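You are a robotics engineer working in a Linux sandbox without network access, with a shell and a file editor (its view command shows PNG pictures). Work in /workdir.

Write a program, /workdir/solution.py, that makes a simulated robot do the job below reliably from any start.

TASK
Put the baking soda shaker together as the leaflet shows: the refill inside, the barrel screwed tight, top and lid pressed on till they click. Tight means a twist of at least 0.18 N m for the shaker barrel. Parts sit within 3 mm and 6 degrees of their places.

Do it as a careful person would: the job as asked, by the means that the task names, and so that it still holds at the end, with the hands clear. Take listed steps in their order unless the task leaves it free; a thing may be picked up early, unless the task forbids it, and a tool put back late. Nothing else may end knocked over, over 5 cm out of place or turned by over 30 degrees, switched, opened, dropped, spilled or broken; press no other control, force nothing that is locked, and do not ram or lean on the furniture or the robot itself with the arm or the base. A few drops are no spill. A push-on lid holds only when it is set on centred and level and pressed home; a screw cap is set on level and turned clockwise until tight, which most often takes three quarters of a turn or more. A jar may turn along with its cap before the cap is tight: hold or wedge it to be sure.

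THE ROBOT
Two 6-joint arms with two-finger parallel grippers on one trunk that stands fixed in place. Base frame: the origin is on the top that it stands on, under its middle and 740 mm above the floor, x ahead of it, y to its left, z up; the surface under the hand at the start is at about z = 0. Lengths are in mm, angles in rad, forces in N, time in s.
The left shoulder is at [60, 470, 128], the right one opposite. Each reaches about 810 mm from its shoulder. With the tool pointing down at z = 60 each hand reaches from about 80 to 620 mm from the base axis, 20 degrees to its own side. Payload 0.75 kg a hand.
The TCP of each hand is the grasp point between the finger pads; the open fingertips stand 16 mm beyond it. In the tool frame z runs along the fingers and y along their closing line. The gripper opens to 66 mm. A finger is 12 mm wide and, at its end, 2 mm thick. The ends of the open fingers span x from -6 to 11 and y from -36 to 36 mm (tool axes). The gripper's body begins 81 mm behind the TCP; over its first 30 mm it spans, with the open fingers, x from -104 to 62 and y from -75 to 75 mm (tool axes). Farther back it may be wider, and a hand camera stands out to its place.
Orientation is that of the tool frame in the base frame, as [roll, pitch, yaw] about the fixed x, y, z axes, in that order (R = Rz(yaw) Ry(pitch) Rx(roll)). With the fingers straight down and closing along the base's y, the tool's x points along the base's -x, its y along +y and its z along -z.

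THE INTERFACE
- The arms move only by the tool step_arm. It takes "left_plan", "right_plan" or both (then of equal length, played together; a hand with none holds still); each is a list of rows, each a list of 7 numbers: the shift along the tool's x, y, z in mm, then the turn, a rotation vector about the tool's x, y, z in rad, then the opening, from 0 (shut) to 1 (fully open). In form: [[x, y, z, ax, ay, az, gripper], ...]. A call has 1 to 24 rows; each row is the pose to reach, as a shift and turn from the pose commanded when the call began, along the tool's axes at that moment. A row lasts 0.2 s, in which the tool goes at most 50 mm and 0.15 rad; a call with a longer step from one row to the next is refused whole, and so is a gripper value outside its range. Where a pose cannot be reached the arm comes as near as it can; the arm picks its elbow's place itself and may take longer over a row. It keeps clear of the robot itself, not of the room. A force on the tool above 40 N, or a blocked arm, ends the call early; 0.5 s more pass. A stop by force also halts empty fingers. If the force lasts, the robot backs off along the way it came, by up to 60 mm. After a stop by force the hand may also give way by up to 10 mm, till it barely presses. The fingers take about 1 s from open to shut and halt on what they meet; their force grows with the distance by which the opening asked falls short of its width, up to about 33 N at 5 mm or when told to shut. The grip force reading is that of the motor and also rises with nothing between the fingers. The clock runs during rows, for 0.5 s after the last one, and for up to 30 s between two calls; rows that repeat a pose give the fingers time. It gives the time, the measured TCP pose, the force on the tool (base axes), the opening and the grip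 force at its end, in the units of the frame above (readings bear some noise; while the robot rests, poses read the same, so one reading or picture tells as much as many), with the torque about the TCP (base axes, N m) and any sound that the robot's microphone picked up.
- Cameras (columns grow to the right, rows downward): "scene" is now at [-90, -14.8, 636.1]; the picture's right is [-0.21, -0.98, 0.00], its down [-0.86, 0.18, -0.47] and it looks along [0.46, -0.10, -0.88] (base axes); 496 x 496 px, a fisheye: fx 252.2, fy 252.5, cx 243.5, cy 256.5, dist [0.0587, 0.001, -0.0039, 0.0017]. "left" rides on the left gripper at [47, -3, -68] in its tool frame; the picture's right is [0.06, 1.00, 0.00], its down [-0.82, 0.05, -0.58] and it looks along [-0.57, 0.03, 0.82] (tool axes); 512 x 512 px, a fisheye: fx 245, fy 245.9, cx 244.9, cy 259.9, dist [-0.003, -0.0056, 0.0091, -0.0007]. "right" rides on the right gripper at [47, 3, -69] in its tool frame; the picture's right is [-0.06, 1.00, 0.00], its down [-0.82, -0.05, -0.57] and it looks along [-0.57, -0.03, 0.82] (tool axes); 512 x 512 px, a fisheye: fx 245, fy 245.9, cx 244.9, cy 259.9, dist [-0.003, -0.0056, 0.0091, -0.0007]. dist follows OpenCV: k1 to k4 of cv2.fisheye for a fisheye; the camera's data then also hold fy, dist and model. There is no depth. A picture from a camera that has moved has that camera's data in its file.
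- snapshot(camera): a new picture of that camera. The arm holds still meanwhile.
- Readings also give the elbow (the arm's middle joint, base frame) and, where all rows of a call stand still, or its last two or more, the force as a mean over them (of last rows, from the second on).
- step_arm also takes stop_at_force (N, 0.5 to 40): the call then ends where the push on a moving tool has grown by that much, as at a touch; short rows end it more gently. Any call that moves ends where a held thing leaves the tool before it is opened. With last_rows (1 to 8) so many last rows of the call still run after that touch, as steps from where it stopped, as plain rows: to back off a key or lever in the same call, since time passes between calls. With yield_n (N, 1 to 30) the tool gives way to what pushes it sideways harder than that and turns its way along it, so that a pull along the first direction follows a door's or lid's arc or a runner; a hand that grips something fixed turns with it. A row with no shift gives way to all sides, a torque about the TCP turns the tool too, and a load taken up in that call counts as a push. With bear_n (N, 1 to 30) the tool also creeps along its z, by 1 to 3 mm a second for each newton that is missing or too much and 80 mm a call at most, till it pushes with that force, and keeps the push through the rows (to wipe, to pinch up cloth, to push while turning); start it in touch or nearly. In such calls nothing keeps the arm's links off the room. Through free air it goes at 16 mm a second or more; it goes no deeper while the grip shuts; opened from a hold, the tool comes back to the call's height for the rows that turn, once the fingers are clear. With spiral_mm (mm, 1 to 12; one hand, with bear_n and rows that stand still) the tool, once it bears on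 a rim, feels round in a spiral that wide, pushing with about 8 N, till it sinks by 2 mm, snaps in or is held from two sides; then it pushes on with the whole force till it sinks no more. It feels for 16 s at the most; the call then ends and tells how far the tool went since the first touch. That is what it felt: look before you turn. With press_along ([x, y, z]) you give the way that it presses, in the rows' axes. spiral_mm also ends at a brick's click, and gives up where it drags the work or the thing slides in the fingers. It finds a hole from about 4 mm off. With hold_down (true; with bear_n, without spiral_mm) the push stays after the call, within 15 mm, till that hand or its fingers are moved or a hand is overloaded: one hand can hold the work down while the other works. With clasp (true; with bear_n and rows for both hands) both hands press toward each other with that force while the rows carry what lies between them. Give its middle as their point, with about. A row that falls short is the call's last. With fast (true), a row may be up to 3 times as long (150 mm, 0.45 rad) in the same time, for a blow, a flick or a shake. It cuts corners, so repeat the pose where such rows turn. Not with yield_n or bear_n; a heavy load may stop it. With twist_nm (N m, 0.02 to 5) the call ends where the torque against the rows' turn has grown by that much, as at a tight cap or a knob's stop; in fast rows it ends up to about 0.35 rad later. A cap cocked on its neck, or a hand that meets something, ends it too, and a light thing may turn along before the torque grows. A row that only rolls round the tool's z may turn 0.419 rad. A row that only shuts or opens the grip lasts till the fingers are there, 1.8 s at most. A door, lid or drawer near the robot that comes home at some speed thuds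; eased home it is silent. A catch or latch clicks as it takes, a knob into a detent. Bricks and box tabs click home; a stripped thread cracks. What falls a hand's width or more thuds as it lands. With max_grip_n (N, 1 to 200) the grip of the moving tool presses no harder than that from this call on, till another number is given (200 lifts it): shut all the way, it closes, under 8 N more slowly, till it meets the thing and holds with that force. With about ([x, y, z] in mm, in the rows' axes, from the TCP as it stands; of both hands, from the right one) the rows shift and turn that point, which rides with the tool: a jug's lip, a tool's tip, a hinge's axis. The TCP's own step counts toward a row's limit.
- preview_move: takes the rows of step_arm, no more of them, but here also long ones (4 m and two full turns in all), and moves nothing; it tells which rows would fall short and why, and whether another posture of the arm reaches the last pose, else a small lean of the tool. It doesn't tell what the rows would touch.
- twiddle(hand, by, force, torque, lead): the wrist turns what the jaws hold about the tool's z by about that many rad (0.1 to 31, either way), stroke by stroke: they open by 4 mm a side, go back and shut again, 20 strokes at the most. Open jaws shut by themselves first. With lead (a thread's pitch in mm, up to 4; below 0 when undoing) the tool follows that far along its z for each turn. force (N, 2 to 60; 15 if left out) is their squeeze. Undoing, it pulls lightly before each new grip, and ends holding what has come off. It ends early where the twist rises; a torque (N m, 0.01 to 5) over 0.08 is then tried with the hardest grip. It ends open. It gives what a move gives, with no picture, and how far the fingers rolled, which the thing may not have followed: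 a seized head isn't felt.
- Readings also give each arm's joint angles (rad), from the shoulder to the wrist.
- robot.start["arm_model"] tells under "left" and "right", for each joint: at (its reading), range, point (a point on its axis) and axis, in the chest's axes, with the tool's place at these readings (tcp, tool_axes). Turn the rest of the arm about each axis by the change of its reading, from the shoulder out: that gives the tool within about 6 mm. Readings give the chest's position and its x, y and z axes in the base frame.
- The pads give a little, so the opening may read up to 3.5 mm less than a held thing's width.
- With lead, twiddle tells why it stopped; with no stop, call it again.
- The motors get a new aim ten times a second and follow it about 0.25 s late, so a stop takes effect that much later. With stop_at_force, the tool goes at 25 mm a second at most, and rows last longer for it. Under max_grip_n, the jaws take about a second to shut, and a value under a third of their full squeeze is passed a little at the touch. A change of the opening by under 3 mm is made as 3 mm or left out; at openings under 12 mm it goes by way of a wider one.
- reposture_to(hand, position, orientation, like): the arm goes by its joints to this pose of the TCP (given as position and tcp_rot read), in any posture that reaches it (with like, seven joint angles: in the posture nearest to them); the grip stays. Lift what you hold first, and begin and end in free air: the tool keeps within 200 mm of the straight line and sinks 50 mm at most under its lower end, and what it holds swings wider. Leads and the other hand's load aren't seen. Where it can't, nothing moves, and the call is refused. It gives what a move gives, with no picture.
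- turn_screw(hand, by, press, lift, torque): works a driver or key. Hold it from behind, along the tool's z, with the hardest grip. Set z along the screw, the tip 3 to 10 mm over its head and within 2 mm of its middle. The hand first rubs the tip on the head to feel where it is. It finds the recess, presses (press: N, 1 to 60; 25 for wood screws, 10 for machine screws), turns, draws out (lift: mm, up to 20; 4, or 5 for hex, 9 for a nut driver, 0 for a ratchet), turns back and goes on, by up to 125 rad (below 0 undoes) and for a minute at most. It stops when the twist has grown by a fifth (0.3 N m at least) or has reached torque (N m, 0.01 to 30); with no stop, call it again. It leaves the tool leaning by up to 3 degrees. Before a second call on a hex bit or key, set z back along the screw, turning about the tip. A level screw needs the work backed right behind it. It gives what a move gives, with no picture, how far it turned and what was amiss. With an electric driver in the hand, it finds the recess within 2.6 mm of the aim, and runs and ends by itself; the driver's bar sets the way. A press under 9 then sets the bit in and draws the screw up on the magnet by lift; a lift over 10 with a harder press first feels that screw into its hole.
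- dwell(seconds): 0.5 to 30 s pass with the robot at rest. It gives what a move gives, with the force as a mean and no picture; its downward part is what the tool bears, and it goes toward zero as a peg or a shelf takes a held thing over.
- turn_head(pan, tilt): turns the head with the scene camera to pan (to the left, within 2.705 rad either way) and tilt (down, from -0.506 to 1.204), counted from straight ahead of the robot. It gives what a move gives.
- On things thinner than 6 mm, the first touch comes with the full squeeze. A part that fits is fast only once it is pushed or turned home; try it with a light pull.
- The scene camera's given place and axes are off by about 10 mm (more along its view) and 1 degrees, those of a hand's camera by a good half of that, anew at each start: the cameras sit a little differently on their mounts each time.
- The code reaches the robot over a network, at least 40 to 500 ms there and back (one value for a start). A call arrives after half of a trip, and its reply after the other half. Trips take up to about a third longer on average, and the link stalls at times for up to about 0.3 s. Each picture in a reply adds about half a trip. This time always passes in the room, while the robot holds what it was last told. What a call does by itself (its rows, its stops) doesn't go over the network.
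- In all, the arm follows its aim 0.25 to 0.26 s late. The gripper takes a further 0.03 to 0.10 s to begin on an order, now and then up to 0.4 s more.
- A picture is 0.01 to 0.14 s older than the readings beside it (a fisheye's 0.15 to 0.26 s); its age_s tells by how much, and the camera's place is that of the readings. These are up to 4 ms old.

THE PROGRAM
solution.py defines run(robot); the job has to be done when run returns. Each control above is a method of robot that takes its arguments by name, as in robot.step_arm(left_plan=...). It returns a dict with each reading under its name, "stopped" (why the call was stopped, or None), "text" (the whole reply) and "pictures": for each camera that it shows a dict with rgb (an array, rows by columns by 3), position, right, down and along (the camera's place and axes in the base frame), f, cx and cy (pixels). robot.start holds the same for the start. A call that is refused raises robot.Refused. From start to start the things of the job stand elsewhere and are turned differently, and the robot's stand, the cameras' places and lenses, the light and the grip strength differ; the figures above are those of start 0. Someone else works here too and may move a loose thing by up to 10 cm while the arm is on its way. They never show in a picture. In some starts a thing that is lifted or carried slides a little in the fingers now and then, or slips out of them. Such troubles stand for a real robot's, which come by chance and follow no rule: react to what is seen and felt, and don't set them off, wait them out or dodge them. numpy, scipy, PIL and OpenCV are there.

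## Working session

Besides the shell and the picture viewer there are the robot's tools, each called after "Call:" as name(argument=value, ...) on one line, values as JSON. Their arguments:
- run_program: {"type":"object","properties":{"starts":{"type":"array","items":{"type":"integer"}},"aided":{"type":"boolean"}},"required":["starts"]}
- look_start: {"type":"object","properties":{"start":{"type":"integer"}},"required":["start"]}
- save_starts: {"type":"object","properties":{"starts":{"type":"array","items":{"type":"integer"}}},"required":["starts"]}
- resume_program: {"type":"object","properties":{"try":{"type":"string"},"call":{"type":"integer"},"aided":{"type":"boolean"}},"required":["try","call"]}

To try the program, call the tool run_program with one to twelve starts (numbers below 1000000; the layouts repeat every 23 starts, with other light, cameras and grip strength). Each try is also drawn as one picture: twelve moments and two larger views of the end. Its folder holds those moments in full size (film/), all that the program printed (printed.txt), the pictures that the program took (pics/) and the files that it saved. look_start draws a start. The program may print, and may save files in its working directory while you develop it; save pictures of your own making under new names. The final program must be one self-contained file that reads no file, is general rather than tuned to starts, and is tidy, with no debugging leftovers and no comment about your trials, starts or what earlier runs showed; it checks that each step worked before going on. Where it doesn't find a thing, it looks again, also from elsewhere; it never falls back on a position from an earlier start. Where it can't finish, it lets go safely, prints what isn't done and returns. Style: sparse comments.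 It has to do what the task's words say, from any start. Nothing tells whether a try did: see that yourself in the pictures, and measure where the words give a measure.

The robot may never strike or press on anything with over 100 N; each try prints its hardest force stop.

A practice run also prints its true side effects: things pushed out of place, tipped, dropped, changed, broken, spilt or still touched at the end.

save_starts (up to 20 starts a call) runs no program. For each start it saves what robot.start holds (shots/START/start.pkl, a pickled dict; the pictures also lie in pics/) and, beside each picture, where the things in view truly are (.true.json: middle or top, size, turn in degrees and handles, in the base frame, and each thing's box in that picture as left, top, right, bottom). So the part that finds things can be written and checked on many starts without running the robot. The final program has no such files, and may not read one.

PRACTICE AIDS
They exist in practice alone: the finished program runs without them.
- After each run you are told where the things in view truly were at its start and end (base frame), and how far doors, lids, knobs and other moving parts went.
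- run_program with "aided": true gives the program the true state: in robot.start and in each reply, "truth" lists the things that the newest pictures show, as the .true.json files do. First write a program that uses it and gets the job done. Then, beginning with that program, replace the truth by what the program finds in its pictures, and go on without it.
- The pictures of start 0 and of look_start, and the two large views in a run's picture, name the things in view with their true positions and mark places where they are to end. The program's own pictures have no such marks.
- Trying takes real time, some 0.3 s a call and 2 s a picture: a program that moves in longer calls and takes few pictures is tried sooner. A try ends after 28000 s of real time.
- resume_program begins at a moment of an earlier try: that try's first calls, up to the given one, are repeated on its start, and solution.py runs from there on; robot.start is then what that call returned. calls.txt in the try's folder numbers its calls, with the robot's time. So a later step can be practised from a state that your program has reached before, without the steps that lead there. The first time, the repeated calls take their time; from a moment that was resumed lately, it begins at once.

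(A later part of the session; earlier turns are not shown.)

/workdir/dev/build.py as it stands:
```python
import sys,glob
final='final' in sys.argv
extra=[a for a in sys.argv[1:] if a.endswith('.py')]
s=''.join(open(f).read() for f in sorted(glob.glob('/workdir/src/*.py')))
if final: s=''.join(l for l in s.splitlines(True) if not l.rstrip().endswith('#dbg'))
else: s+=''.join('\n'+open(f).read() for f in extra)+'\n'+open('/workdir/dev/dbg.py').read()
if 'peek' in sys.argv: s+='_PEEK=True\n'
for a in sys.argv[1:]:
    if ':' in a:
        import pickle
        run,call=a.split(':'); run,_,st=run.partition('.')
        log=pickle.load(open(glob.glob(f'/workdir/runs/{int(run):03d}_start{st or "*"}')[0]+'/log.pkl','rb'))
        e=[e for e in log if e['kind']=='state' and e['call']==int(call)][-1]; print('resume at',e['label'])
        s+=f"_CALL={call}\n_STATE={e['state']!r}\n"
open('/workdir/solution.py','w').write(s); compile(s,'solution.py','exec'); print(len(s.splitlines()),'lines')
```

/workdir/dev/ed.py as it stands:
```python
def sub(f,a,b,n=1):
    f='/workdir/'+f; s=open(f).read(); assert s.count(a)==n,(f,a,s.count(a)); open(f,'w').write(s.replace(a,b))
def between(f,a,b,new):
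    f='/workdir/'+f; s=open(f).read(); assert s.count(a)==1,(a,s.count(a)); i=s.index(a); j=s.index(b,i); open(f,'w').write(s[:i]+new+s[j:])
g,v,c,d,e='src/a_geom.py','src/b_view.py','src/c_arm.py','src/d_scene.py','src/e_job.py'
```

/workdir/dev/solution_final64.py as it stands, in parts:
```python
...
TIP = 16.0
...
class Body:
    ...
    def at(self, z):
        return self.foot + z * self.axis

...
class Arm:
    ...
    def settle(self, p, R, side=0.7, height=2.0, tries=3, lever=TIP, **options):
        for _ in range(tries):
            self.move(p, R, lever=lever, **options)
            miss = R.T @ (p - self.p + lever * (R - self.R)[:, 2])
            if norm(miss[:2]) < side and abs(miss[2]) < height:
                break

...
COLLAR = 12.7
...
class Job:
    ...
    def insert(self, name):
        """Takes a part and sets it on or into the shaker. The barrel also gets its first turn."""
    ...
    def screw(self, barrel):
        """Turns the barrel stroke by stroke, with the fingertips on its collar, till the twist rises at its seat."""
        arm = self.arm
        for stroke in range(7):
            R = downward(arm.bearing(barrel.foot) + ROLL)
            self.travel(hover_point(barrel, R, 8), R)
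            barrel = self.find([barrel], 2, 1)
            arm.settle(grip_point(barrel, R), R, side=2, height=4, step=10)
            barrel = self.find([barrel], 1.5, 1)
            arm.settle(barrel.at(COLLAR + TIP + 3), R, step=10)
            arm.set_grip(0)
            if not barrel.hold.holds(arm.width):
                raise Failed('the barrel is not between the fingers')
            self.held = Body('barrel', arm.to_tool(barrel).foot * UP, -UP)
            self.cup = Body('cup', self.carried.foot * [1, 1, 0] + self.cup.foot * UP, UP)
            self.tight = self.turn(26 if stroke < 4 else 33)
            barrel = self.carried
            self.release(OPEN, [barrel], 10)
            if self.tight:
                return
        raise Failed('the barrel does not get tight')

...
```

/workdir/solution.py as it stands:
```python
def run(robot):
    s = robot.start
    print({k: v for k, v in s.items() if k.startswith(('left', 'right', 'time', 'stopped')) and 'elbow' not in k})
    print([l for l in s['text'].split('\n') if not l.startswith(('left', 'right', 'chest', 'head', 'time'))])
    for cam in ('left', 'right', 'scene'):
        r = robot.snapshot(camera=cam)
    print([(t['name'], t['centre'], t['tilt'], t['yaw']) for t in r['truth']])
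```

Call:
resume_program(try="064_start145", call=221, aided=true)

```text
start 145: the program ran to its end; ended at 267 s after 3 calls; force stops 0; side effects: none; picture: runs/067_start145/film.png
truly, at the start (base frame, mm): shaker cup middle [148.0, -104.0, 35.0], turned -15.0 degrees; baking soda refill middle [290.0, -80.0, 50.0], turned -126.0 degrees; shaker seal middle [231.0, 382.0, 13.0], turned 82.0 degrees; grip band middle [47.0, -100.0, 14.0], turned -116.0 degrees; lump sieve middle [155.0, 20.0, 14.0], turned 121.0 degrees; shaker barrel middle [272.0, 289.0, 38.0], turned 148.0 degrees; sprinkler top middle [284.0, -241.0, 25.0], turned 74.0 degrees; shaker lid middle [258.0, -351.0, 15.0], turned -95.0 degrees; shaker board middle [370.0, 30.0, 5.0], turned -90.0 degrees; shaker leaflet middle [677.0, 30.0, 133.0], turned -90.0 degrees
truly, at the end (base frame, mm): shaker cup middle [205.0, 12.0, 38.0], turned 58.0 degrees; baking soda refill middle [206.0, 12.0, 55.0], turned 146.0 degrees; shaker seal middle [205.0, 13.0, 53.0], turned 130.0 degrees; grip band middle [47.0, -100.0, 14.0], turned -116.0 degrees; lump sieve middle [210.0, 154.0, 17.0], turned 58.0 degrees; shaker barrel middle [272.0, 289.0, 38.0], turned 148.0 degrees; sprinkler top middle [284.0, -241.0, 25.0], turned 74.0 degrees; shaker lid middle [258.0, -351.0, 15.0], turned -95.0 degrees; shaker board middle [370.0, 30.0, 5.0], turned -90.0 degrees
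{'stopped': None, 'time_s': 266.3, 'left_position': [213.3, 17.5, 71.4], 'left_tcp_rot': [3.117, 0.046, -2.599], 'left_ft_force': [-1.7, 4.1, 0.0], 'left_mean force': [-0.25, 0.86, 0.31], 'left_ft_torque': [-0.27, 0.02, -0.01], 'left_width': 65.6, 'left_grip_force': 0.0, 'left_joint angles': [1.26, 0.51, 0.0, 1.365, -0.04, 1.302, 1.813], 'right_position': [295.3, -469.0, 229.0], 'right_tcp_rot': [3.138, -0.033, -3.135], 'right_ft_force': [-0.5, 0.4, -0.1], 'right_mean force': [0.41, 0.03, 0.06], 'right_ft_torque': [0.01, 0.0, -0.02], 'right_width': 65.9, 'right_grip_force': 0.1, 'right_joint angles': [0.002, -0.386, 0.0, 1.957, 0.003, 1.606, -0.005], "left joints allow a turn about the tool's z of": [4.887, -1.222]}
[]
[('shaker cup', [205.0, 12.0, 38.0], 0, 58.0), ('baking soda refill', [206.0, 12.0, 55.0], 0, 146.0), ('shaker seal', [205.0, 13.0, 53.0], 0, 130.0), ('grip band', [47.0, -100.0, 14.0], 0, -116.0), ('lump sieve', [210.0, 154.0, 17.0], 0, 58.0), ('shaker barrel', [272.0, 289.0, 38.0], 0, 148.0), ('sprinkler top', [284.0, -241.0, 25.0], 0, 74.0), ('shaker lid', [258.0, -351.0, 15.0], 0, -95.0), ('shaker board', [370.0, 30.0, 5.0], 0, -90.0)]
```

Call:
resume_program(try="064_start145", call=294, aided=true)

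```text
start 145: the program ran to its end; ended at 364 s after 3 calls; force stops 0; side effects: none; picture: runs/068_start145/film.png
truly, at the start (base frame, mm): shaker cup middle [148.0, -104.0, 35.0], turned -15.0 degrees; baking soda refill middle [290.0, -80.0, 50.0], turned -126.0 degrees; shaker seal middle [231.0, 382.0, 13.0], turned 82.0 degrees; grip band middle [47.0, -100.0, 14.0], turned -116.0 degrees; lump sieve middle [155.0, 20.0, 14.0], turned 121.0 degrees; shaker barrel middle [272.0, 289.0, 38.0], turned 148.0 degrees; sprinkler top middle [284.0, -241.0, 25.0], turned 74.0 degrees; shaker lid middle [258.0, -351.0, 15.0], turned -95.0 degrees; shaker board middle [370.0, 30.0, 5.0], turned -90.0 degrees; shaker leaflet middle [677.0, 30.0, 133.0], turned -90.0 degrees
truly, at the end (base frame, mm): shaker cup middle [205.0, 13.0, 38.0], turned 56.0 degrees; baking soda refill middle [204.0, 13.0, 55.0], turned 147.0 degrees; shaker seal middle [205.0, 14.0, 53.0], turned 128.0 degrees; grip band middle [47.0, -100.0, 14.0], turned -116.0 degrees; lump sieve middle [210.0, 154.0, 17.0], turned 58.0 degrees; shaker barrel middle [205.0, 13.0, 87.0], turned 0.0 degrees; sprinkler top middle [284.0, -241.0, 25.0], turned 74.0 degrees; shaker lid middle [258.0, -351.0, 15.0], turned -95.0 degrees; shaker board middle [370.0, 30.0, 5.0], turned -90.0 degrees
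{'stopped': None, 'time_s': 363.3, 'left_position': [211.7, 15.6, 133.2], 'left_tcp_rot': [-3.086, 0.02, -0.832], 'left_ft_force': [0.2, -1.6, -4.5], 'left_ft_torque': [-0.27, 0.02, 0.01], 'left_width': 65.9, 'left_grip_force': 0.0, 'left_joint angles': [1.267, 0.469, 0.0, 1.22, -0.044, 1.491, -2.704], 'right_position': [295.3, -468.9, 229.3], 'right_tcp_rot': [3.138, -0.033, -3.135], 'right_ft_force': [-0.2, 0.3, -0.7], 'right_ft_torque': [-0.04, 0.02, -0.01], 'right_width': 65.9, 'right_grip_force': 0.0, 'right_joint angles': [0.002, -0.387, 0.0, 1.957, 0.003, 1.606, -0.005], "left joints allow a turn about the tool's z of": [0.349, -5.76]}
[]
[('shaker cup', [205.0, 13.0, 38.0], 0, 56.0), ('baking soda refill', [204.0, 13.0, 55.0], 0, 147.0), ('shaker seal', [205.0, 14.0, 53.0], 0, 128.0), ('grip band', [47.0, -100.0, 14.0], 0, -116.0), ('lump sieve', [210.0, 154.0, 17.0], 0, 58.0), ('shaker barrel', [205.0, 13.0, 87.0], 0, 0.0), ('sprinkler top', [284.0, -241.0, 25.0], 0, 74.0), ('shaker lid', [258.0, -351.0, 15.0], 0, -95.0), ('shaker board', [370.0, 30.0, 5.0], 0, -90.0)]
```

```bash
cd /workdir && sed -n '262,272p;283,293p;303,313p' runs/064_start145/calls.txt | tr '\n' ';'; ls runs/064_start145/pics/*.png | xargs -n1 basename | cut -c1-3 | tr '\n' ' '
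```

```text
262 309.0 s snapshot;263 310.7 s step_arm;264 310.7 s snapshot;265 312.4 s step_arm;266 314.7 s step_arm;267 317.1 s step_arm;268 319.5 s step_arm;269 321.3 s step_arm;270 322.5 s step_arm;271 323.5 s step_arm;272 324.8 s step_arm;283 344.7 s step_arm;284 346.6 s step_arm;285 347.3 s step_arm;286 348.5 s step_arm;287 350.9 s step_arm;288 353.2 s step_arm;289 355.6 s step_arm;290 358.0 s step_arm;291 359.4 s step_arm;292 360.6 s step_arm;293 361.5 s step_arm;303 381.6 s step_arm;304 382.3 s step_arm;305 383.2 s step_arm;306 384.0 s step_arm;307 385.2 s step_arm;308 387.6 s step_arm;309 389.9 s step_arm;310 393.9 s step_arm;311 397.5 s step_arm;312 398.6 s step_arm;313 399.6 s step_arm;000 000 000 002 004 008 012 014 016 020 022 027 032 044 047 049 052 055 057 059 064 069 081 086 088 091 093 095 098 100 103 112 114 117 119 121 123 126 128 130 137 139 142 144 148 153 156 159 169 176 178 180 182 191 196 199 201 203 205 207 209 212 214 216 218 220 222 224 226 228 231 237 239 241 243 259 262 265 267 269 273 275 277 281 285 289 291 293 295 297 299 315 317 339 341 358 365 367 371 373 377 381 389 391 394 396 400 405 408 410 417 424 426 428 431 433 436 438 442 446 449 451 459 465 467 469 471 475 480 483 485 503 506 508 511 513 515 519 523 526 528 530 546 
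```

Call:
resume_program(try="064_start145", call=309, aided=true)

```text
start 145: the program ran to its end; ended at 390 s after 3 calls; force stops 1, the hardest at 40 N; side effects: sh barrel is still touched; picture: runs/069_start145/film.png
truly, at the start (base frame, mm): shaker cup middle [148.0, -104.0, 35.0], turned -15.0 degrees; baking soda refill middle [290.0, -80.0, 50.0], turned -126.0 degrees; shaker seal middle [231.0, 382.0, 13.0], turned 82.0 degrees; grip band middle [47.0, -100.0, 14.0], turned -116.0 degrees; lump sieve middle [155.0, 20.0, 14.0], turned 121.0 degrees; shaker barrel middle [272.0, 289.0, 38.0], turned 148.0 degrees; sprinkler top middle [284.0, -241.0, 25.0], turned 74.0 degrees; shaker lid middle [258.0, -351.0, 15.0], turned -95.0 degrees; shaker board middle [370.0, 30.0, 5.0], turned -90.0 degrees; shaker leaflet middle [677.0, 30.0, 133.0], turned -90.0 degrees
truly, at the end (base frame, mm): shaker cup middle [204.0, 13.0, 38.0], turned 55.0 degrees; baking soda refill middle [203.0, 13.0, 55.0], turned 147.0 degrees; shaker seal middle [204.0, 14.0, 53.0], turned 127.0 degrees; grip band middle [47.0, -100.0, 14.0], turned -116.0 degrees; lump sieve middle [210.0, 154.0, 17.0], turned 58.0 degrees; shaker barrel middle [204.0, 13.0, 86.0], turned -143.0 degrees; sprinkler top middle [284.0, -241.0, 25.0], turned 74.0 degrees; shaker lid middle [258.0, -351.0, 15.0], turned -95.0 degrees; shaker board middle [370.0, 30.0, 5.0], turned -90.0 degrees
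{'stopped': None, 'time_s': 389.9, 'left_position': [209.3, 17.3, 84.4], 'left_tcp_rot': [3.091, -0.021, 2.22], 'left_ft_force': [-1.8, 1.3, 13.9], 'left_ft_torque': [-0.25, -0.06, 0.12], 'left_width': 51.6, 'left_grip_force': 32.8, 'left_joint angles': [1.269, 0.496, 0.0, 1.346, -0.04, 1.339, 0.356], 'right_position': [295.3, -468.9, 229.3], 'right_tcp_rot': [3.138, -0.033, -3.135], 'right_ft_force': [-0.2, 0.3, -0.7], 'right_ft_torque': [-0.04, 0.02, -0.01], 'right_width': 65.9, 'right_grip_force': 0.0, 'right_joint angles': [0.002, -0.387, 0.0, 1.957, 0.003, 1.606, -0.005], "left joints allow a turn about the tool's z of": [3.316, -2.618]}
['stops so far: 1, the hardest at 40 N']
[('shaker cup', [204.0, 13.0, 38.0], 0, 55.0), ('baking soda refill', [203.0, 13.0, 55.0], 0, 147.0), ('shaker seal', [204.0, 14.0, 53.0], 0, 127.0), ('grip band', [47.0, -100.0, 14.0], 0, -116.0), ('lump sieve', [210.0, 154.0, 17.0], 0, 58.0), ('shaker barrel', [204.0, 13.0, 86.0], 0, -143.0), ('sprinkler top', [284.0, -241.0, 25.0], 0, 74.0), ('shaker lid', [258.0, -351.0, 15.0], 0, -95.0), ('shaker board', [370.0, 30.0, 5.0], 0, -90.0)]
```

Call:
resume_program(try="064_start145", call=305, aided=true)

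```text
start 145: the program ran to its end; ended at 384 s after 3 calls; force stops 1, the hardest at 40 N; side effects: sh barrel is still touched; picture: runs/070_start145/film.png
truly, at the start (base frame, mm): shaker cup middle [148.0, -104.0, 35.0], turned -15.0 degrees; baking soda refill middle [290.0, -80.0, 50.0], turned -126.0 degrees; shaker seal middle [231.0, 382.0, 13.0], turned 82.0 degrees; grip band middle [47.0, -100.0, 14.0], turned -116.0 degrees; lump sieve middle [155.0, 20.0, 14.0], turned 121.0 degrees; shaker barrel middle [272.0, 289.0, 38.0], turned 148.0 degrees; sprinkler top middle [284.0, -241.0, 25.0], turned 74.0 degrees; shaker lid middle [258.0, -351.0, 15.0], turned -95.0 degrees; shaker board middle [370.0, 30.0, 5.0], turned -90.0 degrees; shaker leaflet middle [677.0, 30.0, 133.0], turned -90.0 degrees
truly, at the end (base frame, mm): shaker cup middle [205.0, 12.0, 39.0], turned 56.0 degrees; baking soda refill middle [204.0, 13.0, 56.0], turned 148.0 degrees; shaker seal middle [205.0, 13.0, 54.0], turned 127.0 degrees; grip band middle [47.0, -100.0, 14.0], turned -116.0 degrees; lump sieve middle [210.0, 154.0, 17.0], turned 58.0 degrees; shaker barrel middle [206.0, 12.0, 88.0], turned 0.0 degrees; sprinkler top middle [284.0, -241.0, 25.0], turned 74.0 degrees; shaker lid middle [258.0, -351.0, 15.0], turned -95.0 degrees; shaker board middle [370.0, 30.0, 5.0], turned -90.0 degrees
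{'stopped': 'stopped in row 1 (left hand): the force on the tool passed its limit at 40 N (the readings are from after the stop); the commanded pose is now the measured one', 'time_s': 383.2, 'left_position': [211.2, 16.3, 86.9], 'left_tcp_rot': [-3.122, 0.044, -1.56], 'left_ft_force': [-1.2, 1.9, 1.1], 'left_mean force': [-1.98, 5.94, -0.95], 'left_ft_torque': [-0.19, 0.0, -0.01], 'left_width': 51.6, 'left_grip_force': 33.1, 'left_joint angles': [1.262, 0.496, 0.0, 1.333, -0.031, 1.346, 2.848], 'right_position': [295.2, -468.9, 229.2], 'right_tcp_rot': [3.138, -0.033, -3.135], 'right_ft_force': [-0.9, 0.4, -0.1], 'right_mean force': [0.02, 0.04, 0.08], 'right_ft_torque': [0.01, 0.0, -0.02], 'right_width': 65.9, 'right_grip_force': 0.1, 'right_joint angles': [0.002, -0.387, 0.0, 1.957, 0.003, 1.606, -0.005], "left joints allow a turn about the tool's z of": [5.76, -0.175], 'stopped in row 1 (left hand)': 'the force on the tool passed its limit at 40 N (the readings are from after the stop); the commanded pose is now the measured one'}
['stops so far: 1, the hardest at 40 N', 'stopped in row 1 (left hand): the force on the tool passed its limit at 40 N (the readings are from after the stop); the commanded pose is now the measured one']
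[('shaker cup', [205.0, 12.0, 39.0], 2, 56.0), ('baking soda refill', [204.0, 13.0, 56.0], 2, 148.0), ('shaker seal', [205.0, 13.0, 54.0], 2, 127.0), ('grip band', [47.0, -100.0, 14.0], 0, -116.0), ('lump sieve', [210.0, 154.0, 17.0], 0, 58.0), ('shaker barrel', [206.0, 12.0, 88.0], 2, 0.0), ('sprinkler top', [284.0, -241.0, 25.0], 0, 74.0), ('shaker lid', [258.0, -351.0, 15.0], 0, -95.0), ('shaker board', [370.0, 30.0, 5.0], 0, -90.0)]
```

Call:
resume_program(try="064_start145", call=304, aided=true)

```text
start 145: the program ran to its end; ended at 383 s after 3 calls; force stops 0; side effects: none; picture: runs/071_start145/film.png
truly, at the start (base frame, mm): shaker cup middle [148.0, -104.0, 35.0], turned -15.0 degrees; baking soda refill middle [290.0, -80.0, 50.0], turned -126.0 degrees; shaker seal middle [231.0, 382.0, 13.0], turned 82.0 degrees; grip band middle [47.0, -100.0, 14.0], turned -116.0 degrees; lump sieve middle [155.0, 20.0, 14.0], turned 121.0 degrees; shaker barrel middle [272.0, 289.0, 38.0], turned 148.0 degrees; sprinkler top middle [284.0, -241.0, 25.0], turned 74.0 degrees; shaker lid middle [258.0, -351.0, 15.0], turned -95.0 degrees; shaker board middle [370.0, 30.0, 5.0], turned -90.0 degrees; shaker leaflet middle [677.0, 30.0, 133.0], turned -90.0 degrees
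truly, at the end (base frame, mm): shaker cup middle [205.0, 13.0, 38.0], turned 56.0 degrees; baking soda refill middle [204.0, 13.0, 55.0], turned 147.0 degrees; shaker seal middle [205.0, 14.0, 53.0], turned 128.0 degrees; grip band middle [47.0, -100.0, 14.0], turned -116.0 degrees; lump sieve middle [210.0, 154.0, 17.0], turned 58.0 degrees; shaker barrel middle [205.0, 13.0, 87.0], turned 0.0 degrees; sprinkler top middle [284.0, -241.0, 25.0], turned 74.0 degrees; shaker lid middle [258.0, -351.0, 15.0], turned -95.0 degrees; shaker board middle [370.0, 30.0, 5.0], turned -90.0 degrees
{'stopped': None, 'time_s': 382.3, 'left_position': [209.8, 16.6, 84.9], 'left_tcp_rot': [-3.124, 0.047, -1.562], 'left_ft_force': [-2.6, 6.2, -2.3], 'left_ft_torque': [-0.23, -0.15, 0.0], 'left_width': 65.9, 'left_grip_force': 0.0, 'left_joint angles': [1.265, 0.499, 0.0, 1.337, -0.031, 1.344, 2.852], 'right_position': [295.3, -468.9, 229.3], 'right_tcp_rot': [3.138, -0.033, -3.135], 'right_ft_force': [-0.2, 0.3, -0.7], 'right_ft_torque': [-0.04, 0.02, -0.01], 'right_width': 65.9, 'right_grip_force': 0.0, 'right_joint angles': [0.002, -0.387, 0.0, 1.957, 0.003, 1.606, -0.005], "left joints allow a turn about the tool's z of": [5.76, -0.175]}
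[]
[('shaker cup', [205.0, 13.0, 38.0], 0, 56.0), ('baking soda refill', [204.0, 13.0, 55.0], 0, 147.0), ('shaker seal', [205.0, 14.0, 53.0], 0, 128.0), ('grip band', [47.0, -100.0, 14.0], 0, -116.0), ('lump sieve', [210.0, 154.0, 17.0], 0, 58.0), ('shaker barrel', [205.0, 13.0, 87.0], 0, 0.0), ('sprinkler top', [284.0, -241.0, 25.0], 0, 74.0), ('shaker lid', [258.0, -351.0, 15.0], 0, -95.0), ('shaker board', [370.0, 30.0, 5.0], 0, -90.0)]
```

```bash
cd /workdir && python3 - <<'EOF'
import sys; sys.path.insert(0,'/workdir/dev')
from ed import *
sub(e,"arm.settle(barrel.at(COLLAR + TIP + 3), R, step=10)","arm.settle(barrel.at(COLLAR + TIP + 4.5), R, height=1.5, step=10)")
sub(e,"with the fingertips on its collar, till the twist rises at its seat.","gripping it just over its collar, till the twist rises at its seat.")
EOF
python3 dev/build.py final && cp solution.py dev/solution_final72.py && rm -rf /tmp/src_run72 && cp -r src /tmp/src_run72 && diff dev/solution_final64.py solution.py; awk 'length>120' solution.py | wc -l
```

```text
1755 lines
1544c1544
<         """Turns the barrel stroke by stroke, with the fingertips on its collar, till the twist rises at its seat."""
---
>         """Turns the barrel stroke by stroke, gripping it just over its collar, till the twist rises at its seat."""
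1552c1552
<             arm.settle(barrel.at(COLLAR + TIP + 3), R, step=10)
---
>             arm.settle(barrel.at(COLLAR + TIP + 4.5), R, height=1.5, step=10)
0
```

Call:
run_program(starts=[151,152,153,154,155,156,157,158,159,160,161,162])

```text
start 151: the program ran to its end; ended at 604 s after 433 calls; force stops 0; side effects: none; picture: runs/072_start151/film.png
truly, at the start (base frame, mm): shaker cup middle [137.0, 156.0, 34.0], turned 2.0 degrees; baking soda refill middle [215.0, 370.0, 50.0], turned -179.0 degrees; shaker seal middle [251.0, 240.0, 13.0], turned 112.0 degrees; grip band middle [112.0, 55.0, 14.0], turned 138.0 degrees; lump sieve middle [156.0, -179.0, 14.0], turned 80.0 degrees; shaker barrel middle [150.0, 260.0, 35.0], turned 169.0 degrees; sprinkler top middle [211.0, -293.0, 25.0], turned 142.0 degrees; shaker lid middle [299.0, -3.0, 15.0], turned -142.0 degrees; shaker board middle [370.0, 30.0, 5.0], turned -90.0 degrees; shaker leaflet middle [677.0, 30.0, 133.0], turned -90.0 degrees
truly, at the end (base frame, mm): shaker cup middle [248.0, -3.0, 38.0], turned 99.0 degrees; baking soda refill middle [248.0, -3.0, 55.0], turned -130.0 degrees; shaker seal middle [248.0, -2.0, 53.0], turned 178.0 degrees; grip band middle [248.0, -3.0, 84.0], turned -5.0 degrees; shaker barrel middle [248.0, -3.0, 86.0], turned 1.0 degrees; sprinkler top middle [248.0, -3.0, 119.0], turned 58.0 degrees; shaker lid middle [248.0, -3.0, 133.0], turned 116.0 degrees

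start 152: the program ran to its end; ended at 747 s after 445 calls; force stops 0; side effects: none; picture: runs/072_start152/film.png
truly, at the start (base frame, mm): shaker cup middle [140.0, -233.0, 34.0], turned 19.0 degrees; baking soda refill middle [303.0, 105.0, 50.0], turned 51.0 degrees; shaker seal middle [306.0, 300.0, 13.0], turned 27.0 degrees; grip band middle [275.0, -363.0, 23.0], turned -64.0 degrees; lump sieve middle [190.0, 50.0, 17.0], turned 137.0 degrees; shaker barrel middle [150.0, 143.0, 35.0], turned -4.0 degrees; sprinkler top middle [249.0, -243.0, 25.0], turned -105.0 degrees; shaker lid middle [252.0, -104.0, 15.0], turned -154.0 degrees; shaker board middle [370.0, 30.0, 5.0], turned -90.0 degrees; shaker leaflet middle [680.0, 47.0, 133.0], turned -90.0 degrees
truly, at the end (base frame, mm): shaker cup middle [211.0, 15.0, 38.0], turned 76.0 degrees; shaker seal middle [211.0, 17.0, 53.0], turned 79.0 degrees; grip band middle [211.0, 15.0, 84.0], turned 179.0 degrees; lump sieve middle [211.0, 16.0, 115.0], turned -91.0 degrees; shaker barrel middle [211.0, 15.0, 86.0], turned 21.0 degrees; sprinkler top middle [211.0, 16.0, 119.0], turned 178.0 degrees; shaker lid middle [211.0, 16.0, 133.0], turned 147.0 degrees

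start 153: the program ran to its end; ended at 626 s after 488 calls; force stops 0; side effects: none; picture: runs/072_start153/film.png
truly, at the start (base frame, mm): shaker cup middle [224.0, -26.0, 38.0], turned -8.0 degrees; baking soda refill middle [164.0, 124.0, 50.0], turned 166.0 degrees; shaker seal middle [233.0, 221.0, 13.0], turned 3.0 degrees; grip band middle [129.0, -95.0, 19.0], turned -116.0 degrees; lump sieve middle [289.0, 81.0, 17.0], turned -63.0 degrees; shaker barrel middle [117.0, 48.0, 29.0], turned -89.0 degrees; sprinkler top middle [303.0, -375.0, 25.0], turned 165.0 degrees; shaker lid middle [185.0, -312.0, 15.0], turned -66.0 degrees; shaker board middle [356.0, 8.0, 5.0], turned -91.0 degrees; shaker leaflet middle [677.0, 30.0, 133.0], turned -90.0 degrees
truly, at the end (base frame, mm): shaker cup middle [231.0, -3.0, 38.0], turned -20.0 degrees; shaker seal middle [231.0, -3.0, 53.0], turned 77.0 degrees; grip band middle [231.0, -3.0, 84.0], turned -148.0 degrees; lump sieve middle [232.0, -3.0, 115.0], turned -26.0 degrees; shaker barrel middle [231.0, -3.0, 86.0], turned -70.0 degrees; sprinkler top middle [231.0, -3.0, 119.0], turned 112.0 degrees; shaker lid middle [231.0, -3.0, 133.0], turned -150.0 degrees

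start 154: the program ran to its end; ended at 529 s after 424 calls; force stops 0; side effects: none; picture: runs/072_start154/film.png
truly, at the start (base frame, mm): shaker cup middle [220.0, -106.0, 38.0], turned 123.0 degrees; baking soda refill middle [318.0, -165.0, 50.0], turned 141.0 degrees; shaker seal middle [239.0, 242.0, 13.0], turned -96.0 degrees; grip band middle [230.0, -200.0, 23.0], turned -90.0 degrees; lump sieve middle [20.0, -143.0, 8.0], turned 169.0 degrees; shaker barrel middle [152.0, 153.0, 36.0], turned -51.0 degrees; sprinkler top middle [263.0, -291.0, 25.0], turned 75.0 degrees; shaker lid middle [177.0, 45.0, 15.0], turned 154.0 degrees; shaker board middle [370.0, -70.0, 5.0], turned -90.0 degrees
truly, at the end (base frame, mm): shaker cup middle [211.0, 5.0, 38.0], turned 118.0 degrees; shaker seal middle [210.0, 5.0, 53.0], turned -20.0 degrees; grip band middle [211.0, 4.0, 84.0], turned -179.0 degrees; shaker barrel middle [211.0, 5.0, 86.0], turned -26.0 degrees; sprinkler top middle [211.0, 5.0, 119.0], turned 2.0 degrees; shaker lid middle [211.0, 5.0, 133.0], turned -138.0 degrees

start 155: the program ran to its end; ended at 560 s after 409 calls; force stops 0; side effects: none; picture: runs/072_start155/film.png
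truly, at the start (base frame, mm): shaker cup middle [297.0, 128.0, 38.0], turned -170.0 degrees; baking soda refill middle [201.0, 96.0, 50.0], turned 71.0 degrees; shaker seal middle [207.0, 324.0, 13.0], turned 52.0 degrees; grip band middle [218.0, -153.0, 23.0], turned -114.0 degrees; lump sieve middle [40.0, -102.0, 8.0], turned -148.0 degrees; shaker barrel middle [311.0, 405.0, 38.0], turned 20.0 degrees; sprinkler top middle [293.0, -356.0, 25.0], turned 36.0 degrees; shaker lid middle [139.0, -66.0, 12.0], turned -157.0 degrees; shaker board middle [358.0, 10.0, 5.0], turned -90.0 degrees; shaker leaflet middle [677.0, 30.0, 133.0], turned -90.0 degrees
truly, at the end (base frame, mm): shaker cup middle [263.0, -1.0, 38.0], turned 167.0 degrees; baking soda refill middle [262.0, -2.0, 55.0], turned 167.0 degrees; shaker seal middle [263.0, 0.0, 53.0], turned 119.0 degrees; grip band middle [263.0, -1.0, 84.0], turned 146.0 degrees; lump sieve middle [263.0, -1.0, 115.0], turned -179.0 degrees; shaker barrel middle [263.0, -1.0, 86.0], turned -50.0 degrees; sprinkler top middle [263.0, -1.0, 119.0], turned -26.0 degrees; shaker lid middle [263.0, -1.0, 133.0], turned 166.0 degrees

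start 156: the program ran to its end; ended at 584 s after 416 calls; force stops 0; side effects: none; picture: runs/072_start156/film.png
truly, at the start (base frame, mm): shaker cup middle [222.0, 163.0, 38.0], turned 91.0 degrees; baking soda refill middle [168.0, 19.0, 50.0], turned 116.0 degrees; shaker seal middle [313.0, 143.0, 13.0], turned 119.0 degrees; grip band middle [284.0, -58.0, 23.0], turned 113.0 degrees; lump sieve middle [302.0, -148.0, 17.0], turned 133.0 degrees; shaker barrel middle [146.0, 246.0, 36.0], turned -86.0 degrees; sprinkler top middle [304.0, -329.0, 25.0], turned -77.0 degrees; shaker lid middle [53.0, -125.0, 6.0], turned 11.0 degrees; shaker board middle [360.0, 38.0, 5.0], turned -91.0 degrees; shaker leaflet middle [677.0, 30.0, 133.0], turned -90.0 degrees
truly, at the end (base frame, mm): shaker cup middle [278.0, 0.0, 38.0], turned 77.0 degrees; baking soda refill middle [278.0, 0.0, 55.0], turned -137.0 degrees; shaker seal middle [278.0, 1.0, 53.0], turned -155.0 degrees; grip band middle [278.0, 0.0, 84.0], turned 21.0 degrees; lump sieve middle [278.0, 1.0, 115.0], turned 51.0 degrees; shaker barrel middle [278.0, 0.0, 86.0], turned -60.0 degrees; sprinkler top middle [278.0, 0.0, 119.0], turned -143.0 degrees; shaker lid middle [278.0, 0.0, 133.0], turned -49.0 degrees

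start 157: the program ran to its end; ended at 773 s after 494 calls; force stops 0; side effects: none; picture: runs/072_start157/film.png
truly, at the start (base frame, mm): shaker cup middle [254.0, 125.0, 38.0], turned 15.0 degrees; baking soda refill middle [256.0, 251.0, 50.0], turned 135.0 degrees; shaker seal middle [306.0, 396.0, 13.0], turned -92.0 degrees; grip band middle [280.0, 0.0, 23.0], turned -22.0 degrees; lump sieve middle [197.0, -228.0, 17.0], turned 31.0 degrees; shaker barrel middle [218.0, 374.0, 38.0], turned -32.0 degrees; sprinkler top middle [298.0, -173.0, 25.0], turned 11.0 degrees; shaker lid middle [109.0, 76.0, 6.0], turned -167.0 degrees; shaker board middle [357.0, 84.0, 5.0], turned -92.0 degrees; shaker leaflet middle [677.0, 80.0, 133.0], turned -90.0 degrees
truly, at the end (base frame, mm): shaker cup middle [223.0, -6.0, 38.0], turned -8.0 degrees; shaker seal middle [223.0, -5.0, 53.0], turned 57.0 degrees; grip band middle [223.0, -6.0, 84.0], turned 87.0 degrees; shaker barrel middle [223.0, -6.0, 86.0], turned 4.0 degrees; sprinkler top middle [223.0, -6.0, 119.0], turned -72.0 degrees; shaker lid middle [223.0, -6.0, 133.0], turned -164.0 degrees; shaker board middle [357.0, 84.0, 5.0], turned -92.0 degrees

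start 158: the program ran to its end; ended at 680 s after 478 calls; force stops 0; side effects: none; picture: runs/072_start158/film.png
truly, at the start (base frame, mm): shaker cup middle [172.0, 140.0, 38.0], turned 76.0 degrees; baking soda refill middle [89.0, 265.0, 21.0], turned 85.0 degrees; shaker seal middle [311.0, 191.0, 13.0], turned 84.0 degrees; grip band middle [250.0, 27.0, 23.0], turned -111.0 degrees; lump sieve middle [309.0, -159.0, 17.0], turned -78.0 degrees; shaker barrel middle [254.0, 344.0, 38.0], turned -141.0 degrees; sprinkler top middle [285.0, -310.0, 25.0], turned 76.0 degrees; shaker lid middle [158.0, 55.0, 13.0], turned 174.0 degrees; shaker board middle [370.0, 30.0, 5.0], turned -90.0 degrees; shaker leaflet middle [677.0, 30.0, 133.0], turned -90.0 degrees
truly, at the end (base frame, mm): shaker cup middle [290.0, -6.0, 38.0], turned -10.0 degrees; shaker seal middle [290.0, -6.0, 53.0], turned 147.0 degrees; grip band middle [291.0, -6.0, 84.0], turned -7.0 degrees; shaker barrel middle [290.0, -6.0, 86.0], turned -97.0 degrees; sprinkler top middle [290.0, -6.0, 119.0], turned 1.0 degrees; shaker lid middle [290.0, -6.0, 133.0], turned -151.0 degrees

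start 159: the program ran to its end; ended at 568 s after 434 calls; force stops 0; side effects: none; picture: runs/072_start159/film.png
truly, at the start (base frame, mm): shaker cup middle [153.0, 47.0, 36.0], turned 31.0 degrees; baking soda refill middle [289.0, 354.0, 50.0], turned -165.0 degrees; shaker seal middle [103.0, 169.0, 4.0], turned 29.0 degrees; grip band middle [212.0, -82.0, 23.0], turned -179.0 degrees; lump sieve middle [309.0, 151.0, 17.0], turned -129.0 degrees; shaker barrel middle [257.0, 263.0, 38.0], turned 25.0 degrees; sprinkler top middle [178.0, -212.0, 25.0], turned -10.0 degrees; shaker lid middle [319.0, -199.0, 15.0], turned 97.0 degrees; shaker board middle [370.0, 30.0, 5.0], turned -90.0 degrees; shaker leaflet middle [677.0, 30.0, 133.0], turned -90.0 degrees
truly, at the end (base frame, mm): shaker cup middle [221.0, 2.0, 38.0], turned -119.0 degrees; baking soda refill middle [221.0, 1.0, 55.0], turned -180.0 degrees; shaker seal middle [221.0, 2.0, 53.0], turned 72.0 degrees; grip band middle [220.0, 2.0, 84.0], turned 73.0 degrees; lump sieve middle [221.0, 2.0, 115.0], turned -45.0 degrees; shaker barrel middle [221.0, 2.0, 86.0], turned 27.0 degrees; sprinkler top middle [221.0, 2.0, 119.0], turned -109.0 degrees; shaker lid middle [221.0, 2.0, 133.0], turned 23.0 degrees

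start 160: the program ran to its end; ended at 623 s after 431 calls; force stops 0; side effects: none; picture: runs/072_start160/film.png
truly, at the start (base frame, mm): shaker cup middle [310.0, -209.0, 38.0], turned -104.0 degrees; baking soda refill middle [15.0, 157.0, 41.0], turned 10.0 degrees; shaker seal middle [269.0, 186.0, 13.0], turned 155.0 degrees; grip band middle [199.0, -343.0, 23.0], turned 96.0 degrees; lump sieve middle [310.0, -110.0, 17.0], turned -161.0 degrees; shaker barrel middle [296.0, 25.0, 38.0], turned -14.0 degrees; sprinkler top middle [145.0, -186.0, 21.0], turned 24.0 degrees; shaker lid middle [147.0, 2.0, 11.0], turned -160.0 degrees; shaker board middle [370.0, -20.0, 5.0], turned -90.0 degrees; shaker leaflet middle [677.0, -20.0, 133.0], turned -90.0 degrees
truly, at the end (base frame, mm): shaker cup middle [210.0, -1.0, 38.0], turned -103.0 degrees; shaker seal middle [210.0, 0.0, 53.0], turned -136.0 degrees; grip band middle [210.0, -1.0, 84.0], turned 23.0 degrees; shaker barrel middle [210.0, -1.0, 86.0], turned 131.0 degrees; sprinkler top middle [210.0, -1.0, 119.0], turned -11.0 degrees; shaker lid middle [210.0, -1.0, 133.0], turned -126.0 degrees

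start 161: the program ran to its end; ended at 612 s after 431 calls; force stops 0; side effects: none; picture: runs/072_start161/film.png
truly, at the start (base frame, mm): shaker cup middle [171.0, 228.0, 38.0], turned 101.0 degrees; baking soda refill middle [218.0, -161.0, 50.0], turned 105.0 degrees; shaker seal middle [297.0, 363.0, 13.0], turned 167.0 degrees; grip band middle [147.0, -49.0, 20.0], turned 49.0 degrees; lump sieve middle [314.0, 83.0, 17.0], turned 38.0 degrees; shaker barrel middle [130.0, 107.0, 29.0], turned -39.0 degrees; sprinkler top middle [225.0, -271.0, 25.0], turned 156.0 degrees; shaker lid middle [142.0, -140.0, 11.0], turned -18.0 degrees
truly, at the end (base frame, mm): shaker cup middle [227.0, 14.0, 38.0], turned -104.0 degrees; baking soda refill middle [227.0, 13.0, 55.0], turned -115.0 degrees; shaker seal middle [227.0, 13.0, 53.0], turned 95.0 degrees; grip band middle [227.0, 15.0, 84.0], turned 15.0 degrees; lump sieve middle [227.0, 14.0, 115.0], turned 118.0 degrees; shaker barrel middle [227.0, 14.0, 86.0], turned -141.0 degrees; sprinkler top middle [227.0, 14.0, 119.0], turned 70.0 degrees; shaker lid middle [227.0, 14.0, 133.0], turned 130.0 degrees

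start 162: the program ran to its end; ended at 605 s after 474 calls; force stops 0; side effects: none; picture: runs/072_start162/film.png
truly, at the start (base frame, mm): shaker cup middle [321.0, -17.0, 38.0], turned 39.0 degrees; baking soda refill middle [215.0, -13.0, 50.0], turned 127.0 degrees; shaker seal middle [332.0, 158.0, 13.0], turned -112.0 degrees; grip band middle [267.0, -166.0, 23.0], turned 76.0 degrees; lump sieve middle [322.0, -361.0, 17.0], turned 162.0 degrees; shaker barrel middle [147.0, 170.0, 35.0], turned -142.0 degrees; sprinkler top middle [19.0, -189.0, 16.0], turned -14.0 degrees; shaker lid middle [107.0, -14.0, 6.0], turned -90.0 degrees; shaker board middle [370.0, -70.0, 5.0], turned -90.0 degrees; shaker leaflet middle [677.0, -70.0, 133.0], turned -90.0 degrees
truly, at the end (base frame, mm): shaker cup middle [244.0, 4.0, 38.0], turned 33.0 degrees; shaker seal middle [244.0, 4.0, 53.0], turned -45.0 degrees; grip band middle [244.0, 4.0, 84.0], turned -1.0 degrees; shaker barrel middle [244.0, 4.0, 86.0], turned -123.0 degrees; sprinkler top middle [244.0, 4.0, 119.0], turned -149.0 degrees; shaker lid middle [244.0, 4.0, 133.0], turned 51.0 degrees
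```

```bash
cd /workdir; cat runs/072_*/printed.txt; for d in runs/072_*; do echo "$d scenes: $(ls $d/pics/*_scene.png | xargs -n1 basename | cut -c1-3 | tr '\n' ' ')"; done
```

```text
runs/072_start151 scenes: 000 008 073 
runs/072_start152 scenes: 000 008 083 145 
runs/072_start153 scenes: 000 008 019 051 364 388 450 
runs/072_start154 scenes: 000 007 069 
runs/072_start155 scenes: 000 008 042 
runs/072_start156 scenes: 000 008 069 
runs/072_start157 scenes: 000 008 081 421 
runs/072_start158 scenes: 000 008 064 147 
runs/072_start159 scenes: 000 008 078 
runs/072_start160 scenes: 000 008 073 
runs/072_start161 scenes: 000 008 074 
runs/072_start162 scenes: 000 008 047 082 
```

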